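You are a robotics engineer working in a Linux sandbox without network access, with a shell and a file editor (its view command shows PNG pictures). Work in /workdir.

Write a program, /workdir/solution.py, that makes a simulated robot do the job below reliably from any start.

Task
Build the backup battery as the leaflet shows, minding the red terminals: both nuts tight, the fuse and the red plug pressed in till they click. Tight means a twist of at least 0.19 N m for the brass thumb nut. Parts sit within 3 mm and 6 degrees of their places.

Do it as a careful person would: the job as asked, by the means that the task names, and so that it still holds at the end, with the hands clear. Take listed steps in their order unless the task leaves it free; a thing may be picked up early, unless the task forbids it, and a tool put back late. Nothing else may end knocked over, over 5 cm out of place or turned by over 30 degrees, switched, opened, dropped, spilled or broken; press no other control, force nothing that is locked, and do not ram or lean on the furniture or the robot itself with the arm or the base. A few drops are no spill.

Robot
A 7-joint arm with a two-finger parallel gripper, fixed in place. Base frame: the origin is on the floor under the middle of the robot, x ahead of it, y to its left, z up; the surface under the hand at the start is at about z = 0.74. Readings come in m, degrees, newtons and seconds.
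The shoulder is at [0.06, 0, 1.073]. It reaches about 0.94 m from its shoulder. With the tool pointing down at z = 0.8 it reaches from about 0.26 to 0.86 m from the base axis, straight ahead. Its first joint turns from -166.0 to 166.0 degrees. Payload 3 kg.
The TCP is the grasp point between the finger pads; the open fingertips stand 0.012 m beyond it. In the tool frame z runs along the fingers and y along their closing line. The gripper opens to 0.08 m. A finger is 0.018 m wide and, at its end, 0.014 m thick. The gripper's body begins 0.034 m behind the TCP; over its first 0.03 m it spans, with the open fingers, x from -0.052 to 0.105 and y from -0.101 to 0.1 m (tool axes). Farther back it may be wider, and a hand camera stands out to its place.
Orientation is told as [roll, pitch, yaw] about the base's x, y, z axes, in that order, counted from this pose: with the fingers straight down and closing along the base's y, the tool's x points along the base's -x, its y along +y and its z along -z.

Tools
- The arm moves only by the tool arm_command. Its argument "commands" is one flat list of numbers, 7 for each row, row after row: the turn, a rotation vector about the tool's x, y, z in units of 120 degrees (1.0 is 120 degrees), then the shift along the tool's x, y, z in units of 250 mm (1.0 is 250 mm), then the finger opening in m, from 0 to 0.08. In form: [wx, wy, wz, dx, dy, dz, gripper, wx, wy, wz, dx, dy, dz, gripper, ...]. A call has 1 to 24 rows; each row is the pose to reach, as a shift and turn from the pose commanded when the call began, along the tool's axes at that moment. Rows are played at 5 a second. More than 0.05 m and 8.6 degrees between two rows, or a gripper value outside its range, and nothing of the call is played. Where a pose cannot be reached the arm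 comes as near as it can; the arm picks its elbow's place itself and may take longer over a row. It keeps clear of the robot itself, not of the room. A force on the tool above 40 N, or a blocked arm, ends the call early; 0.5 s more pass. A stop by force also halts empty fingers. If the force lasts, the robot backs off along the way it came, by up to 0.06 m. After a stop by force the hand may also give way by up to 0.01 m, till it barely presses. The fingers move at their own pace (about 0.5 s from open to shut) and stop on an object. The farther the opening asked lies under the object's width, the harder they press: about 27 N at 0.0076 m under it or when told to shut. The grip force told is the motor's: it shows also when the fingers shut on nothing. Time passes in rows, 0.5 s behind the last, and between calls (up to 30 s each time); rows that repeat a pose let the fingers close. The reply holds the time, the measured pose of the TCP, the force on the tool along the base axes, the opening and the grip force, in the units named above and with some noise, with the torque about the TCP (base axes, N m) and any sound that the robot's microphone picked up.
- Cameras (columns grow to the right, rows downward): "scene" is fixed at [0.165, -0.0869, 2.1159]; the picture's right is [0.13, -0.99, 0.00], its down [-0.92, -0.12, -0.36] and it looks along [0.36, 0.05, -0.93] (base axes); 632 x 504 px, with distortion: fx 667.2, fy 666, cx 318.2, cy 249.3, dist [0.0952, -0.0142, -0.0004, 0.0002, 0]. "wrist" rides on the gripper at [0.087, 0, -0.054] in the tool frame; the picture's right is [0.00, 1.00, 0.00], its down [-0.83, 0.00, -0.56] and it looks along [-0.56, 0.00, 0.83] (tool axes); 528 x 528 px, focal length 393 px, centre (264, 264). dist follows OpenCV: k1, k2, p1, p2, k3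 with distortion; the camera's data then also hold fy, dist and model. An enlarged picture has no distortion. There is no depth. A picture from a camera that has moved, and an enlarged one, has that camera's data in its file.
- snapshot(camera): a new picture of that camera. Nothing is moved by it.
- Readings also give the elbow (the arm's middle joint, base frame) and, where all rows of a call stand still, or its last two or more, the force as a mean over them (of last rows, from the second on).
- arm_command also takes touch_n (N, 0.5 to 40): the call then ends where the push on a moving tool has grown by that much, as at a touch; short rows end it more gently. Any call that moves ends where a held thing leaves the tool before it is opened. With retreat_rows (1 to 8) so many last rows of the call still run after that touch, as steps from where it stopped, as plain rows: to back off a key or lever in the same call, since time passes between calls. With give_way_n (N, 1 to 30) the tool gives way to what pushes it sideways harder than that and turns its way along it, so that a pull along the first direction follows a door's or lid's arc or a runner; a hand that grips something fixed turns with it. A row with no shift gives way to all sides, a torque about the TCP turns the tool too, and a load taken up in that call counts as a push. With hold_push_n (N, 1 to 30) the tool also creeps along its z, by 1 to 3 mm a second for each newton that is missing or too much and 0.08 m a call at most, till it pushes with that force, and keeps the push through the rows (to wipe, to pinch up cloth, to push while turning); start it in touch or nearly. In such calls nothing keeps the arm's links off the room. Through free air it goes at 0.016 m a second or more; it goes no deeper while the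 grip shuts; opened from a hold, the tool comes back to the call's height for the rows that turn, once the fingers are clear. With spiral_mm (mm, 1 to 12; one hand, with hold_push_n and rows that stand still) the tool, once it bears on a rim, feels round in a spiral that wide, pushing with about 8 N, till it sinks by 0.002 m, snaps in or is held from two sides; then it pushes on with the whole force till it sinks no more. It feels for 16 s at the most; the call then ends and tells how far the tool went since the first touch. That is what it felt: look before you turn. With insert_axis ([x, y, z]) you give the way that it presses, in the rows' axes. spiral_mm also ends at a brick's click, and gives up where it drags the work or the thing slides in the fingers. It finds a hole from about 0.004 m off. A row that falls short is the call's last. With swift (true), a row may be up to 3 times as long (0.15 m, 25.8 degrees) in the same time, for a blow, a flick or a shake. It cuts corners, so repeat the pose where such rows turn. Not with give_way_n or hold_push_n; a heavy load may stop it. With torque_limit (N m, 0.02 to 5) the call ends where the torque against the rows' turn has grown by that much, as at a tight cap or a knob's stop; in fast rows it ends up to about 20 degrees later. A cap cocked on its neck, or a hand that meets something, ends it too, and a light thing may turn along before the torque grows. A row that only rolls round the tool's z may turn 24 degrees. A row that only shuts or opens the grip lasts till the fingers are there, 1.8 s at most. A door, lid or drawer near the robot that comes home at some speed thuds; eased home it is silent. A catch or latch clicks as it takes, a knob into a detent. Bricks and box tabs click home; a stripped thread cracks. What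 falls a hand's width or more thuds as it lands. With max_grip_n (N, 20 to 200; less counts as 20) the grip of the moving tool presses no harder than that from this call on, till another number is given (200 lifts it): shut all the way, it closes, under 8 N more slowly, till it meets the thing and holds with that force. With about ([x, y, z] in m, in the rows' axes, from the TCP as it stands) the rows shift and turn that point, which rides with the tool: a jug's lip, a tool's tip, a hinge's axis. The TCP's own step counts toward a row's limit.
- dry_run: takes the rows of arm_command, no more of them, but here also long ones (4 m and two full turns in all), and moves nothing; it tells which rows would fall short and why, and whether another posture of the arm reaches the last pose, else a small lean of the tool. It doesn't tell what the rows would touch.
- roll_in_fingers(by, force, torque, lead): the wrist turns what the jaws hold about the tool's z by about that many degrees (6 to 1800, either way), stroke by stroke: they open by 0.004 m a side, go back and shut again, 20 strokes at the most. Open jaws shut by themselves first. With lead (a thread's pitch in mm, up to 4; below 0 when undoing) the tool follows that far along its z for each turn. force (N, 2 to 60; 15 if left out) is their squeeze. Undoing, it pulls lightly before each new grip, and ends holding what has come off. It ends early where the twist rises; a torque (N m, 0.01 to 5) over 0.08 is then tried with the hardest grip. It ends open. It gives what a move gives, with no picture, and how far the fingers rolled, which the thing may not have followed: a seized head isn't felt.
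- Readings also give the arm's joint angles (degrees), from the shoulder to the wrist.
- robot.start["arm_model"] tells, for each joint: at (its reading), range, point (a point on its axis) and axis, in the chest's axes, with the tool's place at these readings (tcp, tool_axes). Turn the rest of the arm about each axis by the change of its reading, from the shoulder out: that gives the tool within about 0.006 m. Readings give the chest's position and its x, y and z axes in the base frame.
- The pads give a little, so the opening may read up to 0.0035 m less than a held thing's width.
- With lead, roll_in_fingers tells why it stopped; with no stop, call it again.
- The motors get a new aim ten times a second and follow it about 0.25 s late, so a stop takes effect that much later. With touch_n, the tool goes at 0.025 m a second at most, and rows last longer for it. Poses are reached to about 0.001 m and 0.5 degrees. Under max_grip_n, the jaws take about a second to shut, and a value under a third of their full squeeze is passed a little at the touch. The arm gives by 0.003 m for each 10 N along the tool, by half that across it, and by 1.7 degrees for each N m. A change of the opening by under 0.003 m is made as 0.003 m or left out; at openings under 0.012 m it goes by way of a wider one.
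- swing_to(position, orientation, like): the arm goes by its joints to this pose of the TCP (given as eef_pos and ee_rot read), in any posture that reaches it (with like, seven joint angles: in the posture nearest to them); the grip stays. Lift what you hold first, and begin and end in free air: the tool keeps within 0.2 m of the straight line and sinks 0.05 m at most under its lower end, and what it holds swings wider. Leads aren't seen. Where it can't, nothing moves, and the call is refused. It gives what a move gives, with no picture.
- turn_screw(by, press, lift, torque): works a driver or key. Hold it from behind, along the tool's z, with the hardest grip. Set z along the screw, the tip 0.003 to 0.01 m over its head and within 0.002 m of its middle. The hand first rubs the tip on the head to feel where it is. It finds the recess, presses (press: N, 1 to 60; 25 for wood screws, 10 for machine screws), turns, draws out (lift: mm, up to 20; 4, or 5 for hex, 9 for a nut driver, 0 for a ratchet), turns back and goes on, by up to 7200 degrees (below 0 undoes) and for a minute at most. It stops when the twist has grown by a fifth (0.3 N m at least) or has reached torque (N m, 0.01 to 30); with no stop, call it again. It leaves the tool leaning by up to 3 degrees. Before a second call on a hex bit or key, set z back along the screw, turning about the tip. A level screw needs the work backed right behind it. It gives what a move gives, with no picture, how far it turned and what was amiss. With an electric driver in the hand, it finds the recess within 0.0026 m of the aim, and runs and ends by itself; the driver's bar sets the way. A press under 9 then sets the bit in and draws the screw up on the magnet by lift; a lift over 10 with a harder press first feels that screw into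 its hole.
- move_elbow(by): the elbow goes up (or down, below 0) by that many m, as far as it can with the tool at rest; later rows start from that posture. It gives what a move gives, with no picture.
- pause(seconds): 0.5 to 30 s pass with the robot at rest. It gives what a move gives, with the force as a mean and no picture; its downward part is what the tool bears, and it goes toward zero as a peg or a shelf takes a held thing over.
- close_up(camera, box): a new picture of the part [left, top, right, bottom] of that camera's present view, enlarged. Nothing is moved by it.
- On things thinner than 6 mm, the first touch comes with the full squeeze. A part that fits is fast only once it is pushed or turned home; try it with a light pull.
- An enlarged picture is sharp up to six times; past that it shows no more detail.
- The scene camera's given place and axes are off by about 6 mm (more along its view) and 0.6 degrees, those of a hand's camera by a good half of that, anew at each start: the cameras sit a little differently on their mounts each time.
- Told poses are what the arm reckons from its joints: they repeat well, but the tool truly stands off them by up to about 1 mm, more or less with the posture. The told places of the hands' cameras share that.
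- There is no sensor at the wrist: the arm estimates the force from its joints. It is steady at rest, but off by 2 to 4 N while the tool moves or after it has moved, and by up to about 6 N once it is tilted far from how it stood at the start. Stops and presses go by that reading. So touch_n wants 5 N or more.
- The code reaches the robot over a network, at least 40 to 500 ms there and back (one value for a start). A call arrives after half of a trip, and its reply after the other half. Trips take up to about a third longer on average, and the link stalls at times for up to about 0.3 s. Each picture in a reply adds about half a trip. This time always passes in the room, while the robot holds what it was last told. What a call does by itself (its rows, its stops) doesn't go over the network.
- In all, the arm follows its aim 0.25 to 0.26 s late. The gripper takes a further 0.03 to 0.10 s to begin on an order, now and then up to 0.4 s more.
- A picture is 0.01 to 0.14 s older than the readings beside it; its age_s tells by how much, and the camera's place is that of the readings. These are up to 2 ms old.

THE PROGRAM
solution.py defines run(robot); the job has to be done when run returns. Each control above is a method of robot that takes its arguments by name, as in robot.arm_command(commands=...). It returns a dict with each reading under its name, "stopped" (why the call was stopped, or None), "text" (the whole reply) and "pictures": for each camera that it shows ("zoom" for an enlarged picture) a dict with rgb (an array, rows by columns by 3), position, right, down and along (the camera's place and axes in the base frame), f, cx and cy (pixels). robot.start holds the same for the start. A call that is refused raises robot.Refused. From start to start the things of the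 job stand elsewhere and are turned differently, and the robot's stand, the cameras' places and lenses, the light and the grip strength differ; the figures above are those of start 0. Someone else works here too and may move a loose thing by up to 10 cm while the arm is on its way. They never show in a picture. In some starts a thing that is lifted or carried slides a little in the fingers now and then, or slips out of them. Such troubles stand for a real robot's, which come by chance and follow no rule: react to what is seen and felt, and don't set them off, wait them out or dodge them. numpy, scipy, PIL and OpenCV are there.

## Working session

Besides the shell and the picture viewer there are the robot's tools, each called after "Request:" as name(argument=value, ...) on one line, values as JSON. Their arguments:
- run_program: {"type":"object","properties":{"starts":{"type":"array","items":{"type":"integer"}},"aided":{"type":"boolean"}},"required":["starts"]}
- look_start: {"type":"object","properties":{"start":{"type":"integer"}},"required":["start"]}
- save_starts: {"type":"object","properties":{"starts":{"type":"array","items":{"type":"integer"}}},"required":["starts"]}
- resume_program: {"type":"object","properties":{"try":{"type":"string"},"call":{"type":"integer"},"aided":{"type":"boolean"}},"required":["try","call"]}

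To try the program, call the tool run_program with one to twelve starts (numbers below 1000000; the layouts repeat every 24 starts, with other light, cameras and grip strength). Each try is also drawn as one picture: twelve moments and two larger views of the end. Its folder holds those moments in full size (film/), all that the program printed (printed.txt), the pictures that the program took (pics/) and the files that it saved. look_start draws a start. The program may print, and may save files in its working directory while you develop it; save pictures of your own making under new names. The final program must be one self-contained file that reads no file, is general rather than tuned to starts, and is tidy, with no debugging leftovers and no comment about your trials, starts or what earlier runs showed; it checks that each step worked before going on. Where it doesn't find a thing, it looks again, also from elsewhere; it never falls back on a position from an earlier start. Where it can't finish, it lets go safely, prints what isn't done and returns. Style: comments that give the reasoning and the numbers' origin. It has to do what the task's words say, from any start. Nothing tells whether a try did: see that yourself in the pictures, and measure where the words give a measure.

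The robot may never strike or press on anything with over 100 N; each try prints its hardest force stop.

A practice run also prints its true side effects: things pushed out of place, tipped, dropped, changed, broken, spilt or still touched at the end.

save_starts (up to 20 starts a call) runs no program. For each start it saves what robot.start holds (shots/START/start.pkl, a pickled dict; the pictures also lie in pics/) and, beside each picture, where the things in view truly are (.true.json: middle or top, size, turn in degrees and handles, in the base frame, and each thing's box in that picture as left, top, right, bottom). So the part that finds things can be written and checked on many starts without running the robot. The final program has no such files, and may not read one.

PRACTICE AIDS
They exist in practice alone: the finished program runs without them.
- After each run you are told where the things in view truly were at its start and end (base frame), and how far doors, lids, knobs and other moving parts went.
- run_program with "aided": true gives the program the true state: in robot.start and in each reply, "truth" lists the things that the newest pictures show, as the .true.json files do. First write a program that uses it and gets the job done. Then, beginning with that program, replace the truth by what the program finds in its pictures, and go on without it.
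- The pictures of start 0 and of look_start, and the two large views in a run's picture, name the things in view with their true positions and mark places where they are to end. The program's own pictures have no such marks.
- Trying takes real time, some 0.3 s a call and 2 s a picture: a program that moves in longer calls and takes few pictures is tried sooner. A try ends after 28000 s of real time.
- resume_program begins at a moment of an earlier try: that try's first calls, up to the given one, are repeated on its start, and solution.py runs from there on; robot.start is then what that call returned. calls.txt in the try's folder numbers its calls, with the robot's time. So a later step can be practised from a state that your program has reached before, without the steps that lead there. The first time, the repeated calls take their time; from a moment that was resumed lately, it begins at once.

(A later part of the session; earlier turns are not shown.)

View /workdir/tmp/m.png

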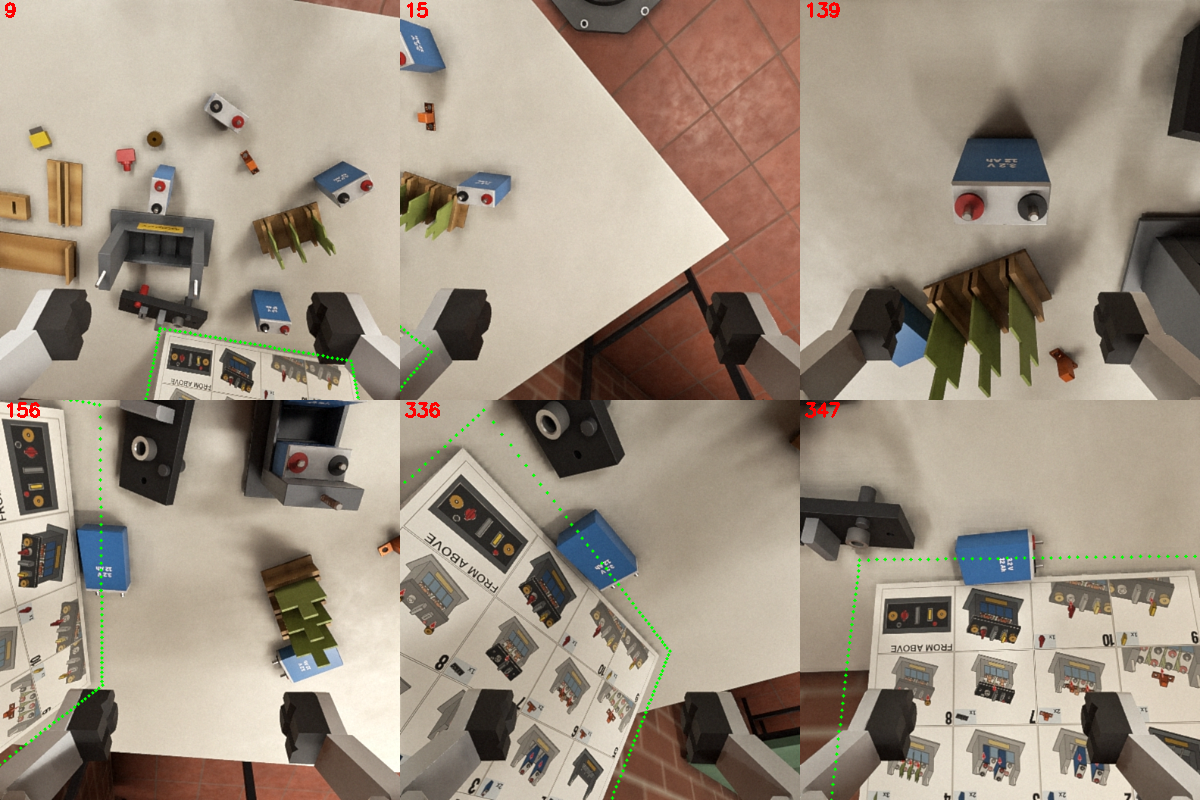

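```bash
cd /workdir
sed -n '/checkpoint 1 /,/checkpoint 4 /p' runs/035_start107/log.txt | cut -c1-175 | grep -v "SITS NOT\|load 0\.[4-9]\|battery 0\.[4-9]\|recover " | sed 's/; the commanded pose.* F / F /' | head -90
```

```text
[  80  126.3] checkpoint 1 real 162
[  80  126.3] plan cell 3 at [0.53 0.06 0.79] w 56.0 tcp [-0.61  0.   81.77] lean 6>6 seat cost 0.2 0.9s
[  86  135.3]   inspect [0.73 0.58] [-0.05  0.09  0.  ]mm [ 0.    0.   -0.06]deg lift -0.0 tilt 0
[  95  146.9]    ! arm_command stopped in row 3: the held thing left the tool F [0.6, -2.1, 0.6] g 0.0 None []
[ 105  161.2]   found [0.56 0.14 0.75] [0.91 0.7 ] lift -0.0 tilt 90
[ 105  161.2] PRINT cell 3: the cell slipped out of the fingers
[ 105  161.2] plan cell 3 at [0.45 0.26 0.79] w 56.0 tcp [-0.61  0.   81.77] lean 6>6 seat cost 0.2 0.5s
[ 110  171.2]   inspect [0.77 0.58] [-0.85  0.06  0.  ]mm [0.   0.   0.01]deg lift 0.0 tilt 0
[ 143  215.3]   sits [-0.91  0.59  1.54]mm [ 0.17  0.49 -0.14]deg
[ 143  215.3] VERIFY cell 3 True 0.64 0.75
[ 143  215.3] checkpoint 2 real 233
[ 143  215.3] plan cell 2 at [0.55 0.22 0.79] w 56.0 tcp [-0.87  0.   78.66] lean 18>18 seat cost 0.0 0.3s
[ 150  226.1]   inspect [0.79 0.52] [-0.51 -0.28  1.02]mm [0.12 0.04 0.09]deg lift 0.9 tilt 0
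[ 179  268.8]   sits [-1.22  0.43  2.13]mm [ 0.2   0.66 -0.19]deg
[ 179  268.8] VERIFY cell 2 True 0.52 0.63
[ 179  268.8] checkpoint 3 real 278
[ 179  268.8] plan cell 4 at [0.56 0.14 0.75] w 62.0 tcp [ 6.3  -6.65  6.94] lean 0>0 table [0.46 0.29 0.75] tilt 90>90 cost 10.4 27.4s
[ 185  304.5]   inspect [0.86 0.6 ] [-0.   -0.15 -0.67]mm [-0.39  0.    0.  ]deg lift -0.0 tilt 90
[ 205  333.2]   found [0.58 0.14 0.75] [0.9  0.72] lift -0.0 tilt 90
[ 205  333.2] PRINT cell 4: the grip on the cell failed
[ 205  333.2] plan cell 4 at [0.58 0.14 0.75] w 48.0 tcp [  6.3  -24.79  15.6 ] lean 0>0 table [0.46 0.29 0.75] tilt 90>90 cost 11.0 27.6s
[ 210  362.9]   inspect [0.93 0.69] [-0.   -0.26 -0.02]mm [-0.02  0.   -0.  ]deg lift -0.0 tilt 90
[ 230  392.6]   found [0.61 0.14 0.75] [0.87 0.71] lift -0.0 tilt 90
[ 230  392.6] PRINT cell 4: the grip on the cell failed
[ 230  392.6] plan cell 4 at [0.61 0.14 0.75] w 32.0 tcp [  6.3  -18.41  -0.13] lean 0>0 table [0.41 0.24 0.75] tilt 90>90 cost 11.5 26.8s
[ 235  425.8]   inspect [0.9  0.69] [ 0.   -0.3   0.05]mm [-0.23 -0.   -0.  ]deg lift -0.0 tilt 90
[ 255  453.8]   found [0.62 0.15 0.75] [0.93 0.7 ] lift -0.0 tilt 90
[ 255  453.8] PRINT cell 4: the grip on the cell failed
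[ 255  453.8] plan cell 4 at [0.62 0.15 0.75] w 48.0 tcp [  6.2  -25.42  15.24] lean 15>15 table [0.46 0.29 0.75] tilt 90>90 cost 11.0 34.9s
[ 260  485.1]   inspect [0.87 0.62] [-0.   -0.41 -0.48]mm [  -0.     -0.21 -180.  ]deg lift -0.0 tilt 90
[ 260  485.1] PRINT cell 4: the cell lies otherwise than it seemed
[ 260  485.1] plan cell 4 NONE 0.4s
[ 270  500.3]   found [0.62 0.15 0.75] [0.96 0.79] lift -0.0 tilt 90
[ 270  500.3] plan cell 4 at [0.62 0.15 0.75] w 48.0 tcp [  6.2  -25.42  15.24] lean 15>15 table [0.46 0.29 0.75] tilt 90>90 cost 11.0 31.6s
[ 275  532.5]   inspect [0.88 0.73] [ 0.   -0.08 -0.05]mm [-0.06 -0.    0.  ]deg lift -0.0 tilt 90
[ 295  560.8]   found [0.65 0.14 0.75] [0.37 0.11] lift -0.0 tilt 90
[ 295  560.8] PRINT cell 4: the grip on the cell failed
[ 295  560.8] plan cell 4 NONE 0.5s
[ 303  579.9]   found [0.65 0.14 0.75] [-0.34  0.21] lift -0.0 tilt 90
[ 303  579.9] plan cell 4 NONE 0.7s
[ 303  579.9] SHOVE cell [0.65 0.14 0.75] [-37.59  13.68   0.  ] lean 16
[ 360  679.4] PRINT cell 4: a rack is nowhere to be seen
[ 360  679.4] plan cell 4 NONE 0.6s
[ 369  704.6]   found [0.65 0.14 0.75] [0.02 0.18] lift -0.0 tilt 90
[ 369  704.6] plan cell 4 NONE 0.5s
[ 383  731.0]   found [0.69 0.22 0.8 ] [0.78 0.53] lift 5.8 tilt 2
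[ 383  731.0] PRINT cell 4: a divider lies 0.032 m from where it was
[ 383  731.0] plan cell 4 NONE 0.4s
[ 392  746.0]   found [0.65 0.14 0.75] [0.41 0.05] lift -0.0 tilt 90
[ 392  746.0] plan cell 4 NONE 0.4s
[ 406  776.7]   found [0.71 0.18 0.8 ] [0.82 0.59] lift 5.9 tilt 1
[ 406  776.7] PRINT cell 4: the divider isn't where it was
[ 406  776.7] plan cell 4 at [0.65 0.14 0.75] w 48.0 tcp [  6.2  -25.42  15.24] lean 15>15 table [0.46 0.29 0.75] tilt 90>90 cost 14.0 23.8s
[ 411  807.5]   inspect [0.3 0.6] [-0.   -0.41 -0.1 ]mm [-0.19  0.   -0.  ]deg lift -0.0 tilt 90
[ 415  811.6]    ! arm_command stopped in row 3: the force on the tool changed by as much as was asked F [0.1, -0.1, 2.3] g 0.0621 None 
[ 426  827.8]   found [0.65 0.14 0.75] [0.08 0.13] lift -0.0 tilt 90
[ 426  827.8] REVIEW [0.65 0.14 0.75]
[ 434  844.5]   battery 0.14 [0.37 0.09 1.16]mm [ 0.07 -0.26  0.  ]deg
[ 443  856.5]   found [0.64 0.01 0.82] [0.73 0.61] lift -0.0 tilt 0
[ 452  869.7]   found [0.67 0.25 0.8 ] [0.54 0.43] lift 7.7 tilt 2
[ 452  869.7] PRINT cell 4: a divider lies 0.025 m from where it was
[ 452  869.7] plan cell 4 NONE 0.4s
[ 461  885.5]   found [0.65 0.14 0.75] [0.92 0.7 ] lift -0.0 tilt 90
[ 461  885.5] plan cell 4 NONE 0.4s
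[ 466  895.0]   inspect [0.73 0.66] [ 8.4  -0.49  0.3 ]mm [-0.63 -6.76  0.09]deg lift 7.8 tilt 5
[ 475  907.2] replan False table [0.43 0.26 0.74]
[ 495  940.2]   found [0.46 0.26 0.74] [0.98 0.71] lift -0.0 tilt 90
[ 495  940.2] plan cell 4 at [0.65 0.14 0.75] w 48.0 tcp [  6.2  -25.42  15.24] lean 15>15 table [ 0.44 -0.35  0.75] tilt 90>90 cost 14.0 24.0s
[ 500  968.4]   inspect [0.86 0.63] [-0.    0.22 -0.41]mm [0.04 0.   0.  ]deg lift -0.0 tilt 90
[ 520  996.7]   found [0.67 0.13 0.75] [0.97 0.76] lift -0.0 tilt 90
[ 520  996.7] PRINT cell 4: the grip on the cell failed
[ 520  996.7] plan cell 4 at [0.67 0.13 0.75] w 56.0 tcp [ 5.92  8.85 96.6 ] lean 30>64 table [ 0.39 -0.35  0.74] tilt 0>0 cost 13.2 22.6s
[ 535 1038.9]   found [0.74 0.16 0.8 ] [0.77 0.53] lift 6.1 tilt 3
[ 535 1038.9] PRINT cell 4: a divider lies 0.075 m from where it was
[ 535 1038.9] plan cell 4 at [0.67 0.13 0.75] w 48.0 tcp [  6.2  -25.42  15.24] lean 15>15 table [ 0.44 -0.35  0.75] tilt 90>90 cost 17.0 22.5s
[ 540 1070.8]   inspect [0.97 0.64] [0.   0.37 0.37]mm [ 0.08  0.   -0.  ]deg lift 0.0 tilt 90
[ 560 1099.4]   found [0.7  0.13 0.75] [0.34 0.2 ] lift -0.0 tilt 90
[ 560 1099.4] PRINT cell 4: the grip on the cell failed
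[ 560 1099.4] plan cell 4 at [0.7  0.13 0.75] w 68.0 tcp [ 5.93 12.23 85.32] lean 30>63 table [ 0.4  -0.37  0.75] tilt 22>0 cost 11.3 23.4s
[ 565 1134.9]   inspect [0.32 0.64] [-0.    0.38  0.06]mm [  0.    -0.18 180.  ]deg lift -0.0 tilt 90
[ 565 1134.9] PRINT cell 4: the cell lies otherwise than it seemed
[ 565 1134.9] plan cell 4 at [0.7  0.13 0.75] w 68.0 tcp [ -5.92 -12.14  85.42] lean 30>63 table [ 0.39 -0.37  0.75] tilt 22>0 cost 12.0 23.4s
[ 581 1184.2]   found [0.73 0.19 0.8 ] [0.8  0.46] lift 4.9 tilt 1
[ 581 1184.2] PRINT cell 4: a divider lies 0.025 m from where it was
[ 581 1184.2] plan cell 4 at [0.7  0.13 0.75] w 68.0 tcp [ -5.92 -12.14  85.42] lean 30>63 table [ 0.39 -0.37  0.75] tilt 22>0 cost 12.0 31.4s
[ 586 1214.7]   inspect [0.27 0.61] [ 0.   -0.02 -0.09]mm [   0.      0.22 -180.  ]deg lift -0.0 tilt 90
[ 586 1214.7] PRINT cell 4: the cell lies otherwise than it seemed
[ 586 1214.7] plan cell 4 at [0.7  0.13 0.75] w 68.0 tcp [ 5.92 12.23 85.32] lean 30>63 table [ 0.39 -0.33  0.75] tilt 22>0 cost 11.3 25.4s
[ 592 1249.1]   inspect [0.26 0.61] [0.   0.04 0.13]mm [ 0.01  0.   -0.  ]deg lift -0.0 tilt 90
[ 596 1253.4]    ! arm_command stopped in row 4: the force on the tool changed by as much as was asked F [-1.3, -2.2, 0.7] g 0.0801 None
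```

```bash
cd /workdir
sed -n '/checkpoint 6 /,/checkpoint 7 /p;/checkpoint 10 /,$p' runs/035_start107/log.txt | cut -c1-175 | grep -v "SITS NOT \[ *-\?[0-9]\{2,\}\|load 0\.[4-9]\|battery 0\.[4-9]\|recover " | sed 's/; the commanded pose.* F / F /' | head -70
```

```text
[ 874 1718.3] checkpoint 6 real 1673
[ 874 1718.3] plan the right divider at [0.46 0.26 0.74] w 56.0 tcp [-13.68   0.    40.74] lean 15>15 table [ 0.57 -0.27  0.76] tilt 90>90 cost 8.0 14.2s
[ 879 1738.7]   inspect [0.98 0.62] [-0.    0.57 -0.41]mm [ 0.09 -0.   -0.  ]deg lift -0.0 tilt 90
[ 892 1754.8]    ! swing_to the held thing left the tool F [3.0, -4.0, 2.0] g 0.0 thud ['heard: thud']
[ 902 1768.5]   found [0.59 0.1  0.75] [0.99 0.75] lift -1.0 tilt 89
[ 902 1768.5] PRINT the right divider: the divider slipped out of the fingers
[ 902 1768.5] plan the right divider NONE 0.2s
[ 910 1780.7]   found [0.59 0.1  0.75] [0.99 0.73] lift -0.8 tilt 90
[ 910 1780.7] plan the right divider NONE 0.3s
[ 910 1780.7] SHOVE divider [0.59 0.1  0.75] [-80.   0.   0.] lean 52
[ 915 1797.3]   inspect [0.97 0.59] [ 0.11 -0.05 -0.66]mm [-0.2  -0.76  0.05]deg lift -0.9 tilt 89
[ 920 1804.3]    ! arm_command stopped in row 1: the force on the tool changed by as much as was asked F [2.0, 1.0, -0.5] g 0.0 None []
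[ 931 1820.3]   found [0.59 0.1  0.75] [0.98 0.73] lift -1.0 tilt 89
[ 931 1820.3] REVIEW [0.59 0.1  0.75]
[ 939 1831.6] PRINT the right divider: the fingers met something on the way to the divider
[ 939 1831.6] plan the right divider NONE 0.3s
[ 947 1842.2]   found [0.59 0.1  0.75] [0.95 0.69] lift -0.6 tilt 90
[ 947 1842.2] plan the right divider NONE 0.3s
[ 947 1842.2] SHOVE divider [0.59 0.1  0.75] [-80.   0.   0.] lean 36
[ 954 1864.4]   inspect [0.96 0.65] [-0.22 -0.14 -0.25]mm [ 0.13 -0.03 -0.14]deg lift -0.4 tilt 90
[ 976 1902.3]   found [0.59 0.1  0.75] [0.99 0.7 ] lift -1.0 tilt 90
[ 976 1902.3]   shoved [ 0.15 -0.05 -0.06]
[ 976 1902.3] plan the right divider NONE 0.3s
[ 985 1916.7]   found [0.59 0.1  0.75] [0.96 0.71] lift -1.0 tilt 89
[ 985 1916.7] plan the right divider NONE 0.3s
[ 985 1916.7] SHOVE divider [0.59 0.1  0.75] [-80.   0.   0.] lean 32
[ 990 1932.2]   inspect [0.97 0.64] [ 0.23 -0.03  0.03]mm [ 0.12 -0.16 -0.47]deg lift -1.0 tilt 90
[1011 1965.2]   found [0.59 0.1  0.75] [0.98 0.69] lift -1.0 tilt 90
[1011 1965.2]   shoved [ 0.23 -0.31 -0.02]
[1011 1965.2] plan the right divider NONE 0.3s
[1020 1979.7]   found [0.59 0.1  0.75] [0.97 0.72] lift -0.9 tilt 89
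[1020 1979.7] plan the right divider NONE 0.3s
[1020 1979.7] SHOVE divider [0.59 0.1  0.75] [-80.   0.   0.] lean 35
[1025 1994.1]   inspect [0.97 0.64] [-0.04  0.06  0.13]mm [-0.28  0.2  -0.31]deg lift -1.0 tilt 90
[1029 1998.5]    ! arm_command stopped in row 4: the force on the tool changed by as much as was asked F [1.9, 0.6, 1.1] g 0.0 None []
[1040 2016.4]   found [0.59 0.1  0.75] [0.99 0.72] lift -0.3 tilt 90
[1040 2016.4] REVIEW [0.59 0.1  0.75]
[1048 2026.7]   battery 0.37 [-0.68 -0.33  0.45]mm [-0.06  0.03 -0.02]deg
[1048 2026.7] PRINT the right divider: the fingers met something on the way to the divider
[1048 2026.7] plan the right divider NONE 0.3s
[1056 2037.4]   found [0.59 0.1  0.75] [1.   0.75] lift -0.8 tilt 89
[1056 2037.4] plan the right divider NONE 0.3s
[1056 2037.4] SHOVE divider [0.59 0.1  0.75] [-80.   0.   0.] lean 28
[1061 2052.6]   inspect [1.   0.67] [-0.07  0.13  0.18]mm [-0.2   0.66 -0.24]deg lift -0.8 tilt 90
[1082 2085.7]   found [0.58 0.1  0.75] [0.98 0.69] lift -1.0 tilt 89
[1082 2085.7]   shoved [-16.13   1.88  -0.79]
[1082 2085.7] plan the right divider NONE 0.3s
[1091 2100.1]   found [0.58 0.1  0.75] [0.98 0.72] lift -1.0 tilt 89
[1091 2100.1] plan the right divider NONE 0.2s
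[1091 2100.1] SHOVE divider [0.58 0.1  0.75] [-80.   0.   0.] lean 30
[1098 2120.4]   inspect [0.99 0.65] [-0.15 -0.52  0.38]mm [-0.1   0.29  0.33]deg lift -0.6 tilt 90
[1120 2156.9]   found [0.56 0.11 0.74] [0.97 0.72] lift -0.0 tilt 90
[1120 2156.9]   shoved [-14.14   3.33  -5.28]
[1120 2156.9] plan the right divider at [0.56 0.11 0.74] w 56.0 tcp [-13.68  -0.    40.74] lean 15>15 table [ 0.57 -0.27  0.76] tilt 90>90 cost 8.0 9.5s
[1125 2172.6]   inspect [0.98 0.63] [-0.   -0.44 -0.48]mm [ 0.26 -0.    0.  ]deg lift -0.0 tilt 90
[1130 2179.3]    ! arm_command stopped in row 1: the force on the tool changed by as much as was asked F [1.7, 1.1, -0.9] g 0.0702 None 
[1141 2194.5]   found [0.56 0.11 0.74] [0.98 0.72] lift -0.0 tilt 90
[1141 2194.5] REVIEW [0.56 0.11 0.74]
[1149 2206.7] PRINT the right divider: the fingers met something on the way to the divider
[1149 2206.7] plan the right divider at [0.56 0.11 0.74] w 56.0 tcp [-13.68  -0.    18.19] lean 15>15 table [ 0.57 -0.27  0.76] tilt 90>90 cost 9.6 9.7s
[1154 2223.0]   inspect [0.98 0.62] [-0.    0.29  0.21]mm [-0.07 -0.   -0.  ]deg lift -0.0 tilt 90
[1176 2251.3] plan the right divider at [ 0.62 -0.27  0.76] w 16.0 tcp [-4.69  0.   93.41] lean 36>54 seat cost 0.2 0.2s
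[1182 2260.3]   inspect [0.78 0.77] [-0.03 -0.48  0.29]mm [-0.09 -0.06 -0.24]deg lift 16.0 tilt 90
[1210 2299.8]   SITS NOT [2.32 8.03 2.4 ]mm [ 5.66 -1.37  0.88]deg
[1214 2304.2]   SITS NOT [0.98 2.96 1.74]mm [ 8.48 -0.39  0.16]deg
[1218 2309.1] VERIFY the right divider False 0.33 0.86
[1227 2321.1]   found [ 0.64 -0.03  0.82] [0.22 0.44] lift 27.4 tilt 9
[1227 2321.1] PRINT the right divider: it doesn't sit right
[1227 2321.1]   SITS NOT [0.13 0.14 8.49]mm [ 9.23 -0.25  0.25]deg
[1227 2321.1] plan the right divider at [ 0.64 -0.03  0.82] w 16.0 tcp [-0.61  0.   95.77] lean 11>6 seat cost 0.3 0.5s
```

```bash
cd /workdir
sed -n '/checkpoint 10 /,$p' runs/035_start107/log.txt | cut -c1-175 | grep -v "SITS NOT \[ *-\?[0-9]\{2,\}\|load 0\.[4-9]\|battery 0\.[4-9]\|recover " | sed 's/; the commanded pose.* F / F /' | head -24; echo; grep -n "its limit" -B8 -A8 runs/035_start104/log.txt | cut -c1-220;  sed -n '/checkpoint 13 /,$p' runs/035_start104/log.txt | cut -c1-175 | head
```

```text
[1369 2508.9] checkpoint 10 real 2264
[1369 2508.9] plan the lid at [ 0.92 -0.13  0.77] w 12.0 tcp [ 0.    5.3  33.36] lean 36>38 table [0.47 0.23 0.76] tilt 28>28 cost 0.3 3.6s
[1373 2521.5]   inspect [0.82 0.58] [-0.8   0.07 -0.01]mm [ 0.01 -0.19  0.28]deg lift 0.4 tilt 30
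[1382 2533.0]    ! arm_command stopped in row 3: the held thing left the tool F [2.0, 0.1, 1.8] g 0.0 None []
[1392 2548.2]   found [ 0.95 -0.13  0.76] [0.93 0.74] lift -0.0 tilt 28
[1392 2548.2] PRINT the lid: the lid slipped out of the fingers
[1392 2548.2] plan the lid at [ 0.95 -0.13  0.76] w 66.0 tcp [ 8.96 25.78 30.88] lean 45>45 table [0.47 0.23 0.76] tilt 28>28 cost 12.4 12.6s
[1396 2568.0]   inspect [0.89 0.59] [-0.45  0.07 -0.04]mm [-0.   -0.02 -0.03]deg lift -0.0 tilt 28
[1416 2594.4]   found [ 0.96 -0.1   0.76] [0.89 0.76] lift -0.0 tilt 28
[1416 2594.4] PRINT the lid: the grip on the lid failed
[1416 2594.4] plan the lid NONE 1.0s
[1424 2604.1]   found [ 0.96 -0.1   0.76] [0.86 0.78] lift -0.0 tilt 28
[1424 2604.1] plan the lid NONE 0.9s
[1424 2604.1] SHOVE lid [ 0.96 -0.1   0.76] [23.49  8.55  0.  ] lean 32
[1429 2624.7]   inspect [0.85 0.7 ] [-0.16  1.05  0.12]mm [ 0.53 -0.04  0.08]deg lift 0.2 tilt 29
[1449 2651.5]   found [ 0.96 -0.1   0.76] [0.85 0.78] lift -0.0 tilt 28
[1449 2651.5]   shoved [ 0.04 -0.17  0.  ]
[1449 2651.5] plan the lid NONE 0.9s
[1457 2661.0]   found [ 0.96 -0.1   0.76] [0.88 0.78] lift -0.0 tilt 28
[1457 2661.0] plan the lid NONE 0.9s
[1457 2661.0] SHOVE lid [ 0.96 -0.1   0.76] [23.49  8.55  0.  ] lean 31
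[1462 2682.4]   inspect [0.86 0.67] [-0.16  1.08 -0.01]mm [ 0.7  -0.03  0.05]deg lift 0.0 tilt 29
[1482 2709.9]   found [ 0.96 -0.1   0.76] [0.85 0.79] lift -0.0 tilt 28
[1482 2709.9]   shoved [-0.03 -0.09 -0.  ]

49-[ 115  168.2]   battery 0.62 [ 0.32  0.02 -0.11]mm [-0.   -0.08 -0.02]deg
50-[ 115  168.2]   sits [-0.67 -0.6   1.13]mm [-0.1   0.55  0.3 ]deg
51-[ 115  168.2] VERIFY cell 3 True 0.59 0.63
52-[ 115  168.2] checkpoint 2 real 208
53-[ 115  168.2]   SITS NOT [ 185.78 -173.19   -8.35]mm [ -0.    -0.   -75.52]deg
54-[ 115  168.2]   SITS NOT [198.61 146.97  -8.35]mm [  0.     0.   -73.51]deg
55-[ 115  168.2] plan cell 2 at [0.45 0.32 0.79] w 56.0 tcp [-0.61  0.   81.77] lean 6>6 seat cost 0.2 0.8s
56-[ 120  178.0]   inspect [0.79 0.59] [-0.25 -0.03 -0.  ]mm [-0.    0.   -0.11]deg lift -0.0 tilt 0
57:[ 127  186.0]    ! arm_command stopped in row 1: the force on the tool passed its limit at 68 N (the readings are from after the stop); the c F [-0.4, -0.9, 0.2] g 0.0559 None []
58-[ 128  186.8]    ! arm_command stopped in row 1: the held thing left the tool; the commanded pose is now the measured one F [-0.1, -0.5, -1.3] g 0.0559 None []
59-[ 130  189.2]   load 0.74 [-0.32  0.36 -7.11]mm [-0.    0.29  0.1 ]deg g 0.0559 28.7
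60-[ 134  194.8]   load 0.75 [ 0.44 -0.26  0.  ]mm [ 0.03 -0.06 -0.05]deg g 0.0559 28.8
61-[ 134  194.8]   battery 0.48 [-0.4   0.45 -0.13]mm [0.02 0.18 0.01]deg
62-[ 137  201.2]   load 0.80 [0.09 0.31 0.28]mm [-0.02 -0.12 -0.01]deg g 0.0559 30.0
63-[ 137  201.2]   battery 0.64 [ 0.41 -0.37  0.2 ]mm [0.04 0.06 0.04]deg
64-[ 147  210.7]   battery 0.60 [-0.14  0.08 -0.87]mm [-0.05  0.11 -0.02]deg
65-[ 147  210.7]   sits [-0.58 -0.27  1.71]mm [ 0.    0.5  -0.24]deg
[ 775 1048.1] checkpoint 13 real 1140
[ 775 1048.1]   SITS NOT [ 159.39  311.62 -132.51]mm [-5.45 83.29 27.9 ]deg
[ 775 1048.1] plan the fuse NONE 0.1s
[ 775 1048.1]   recover fuse [0.44 0.9  0.76] shows (np.float64(0.7966901022337334), np.float64(2.328191615766768))
[ 784 1056.3]   found [0.59 0.79 0.77] [0.59 0.38] lift 17.6 tilt 57
[ 784 1056.3]   SITS NOT [ 209.35  138.76 -126.81]mm [-2.19 57.33 21.11]deg
[ 784 1056.3] plan the fuse NONE 0.6s
[ 784 1056.3] PRINT the fuse: the hand has no room
[ 784 1056.3]   SITS NOT [ 209.35  138.76 -126.81]mm [-2.19 57.33 21.11]deg
[ 784 1056.3] plan the fuse NONE 0.5s
```

```bash
cd /workdir && ls && wc -l src/*.py
```

```text
build.py
exp
mont.py
pics
res.sh
runs
shots
solution.py
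src
src_v1
src_v2
src_v3
src_v4
src_v5
src_v6
src_v7
src_v8
start0
tmp
   101 src/a_geom.py
    77 src/b_kin.py
    29 src/c0_colours.py
   214 src/c1_shape.py
    72 src/c2_parts.py
   229 src/d_view.py
   195 src/e_search.py
   178 src/f_hand.py
    86 src/g_arm.py
   439 src/h_bench.py
   335 src/i_plan.py
   510 src/j_job.py
  2465 total
```

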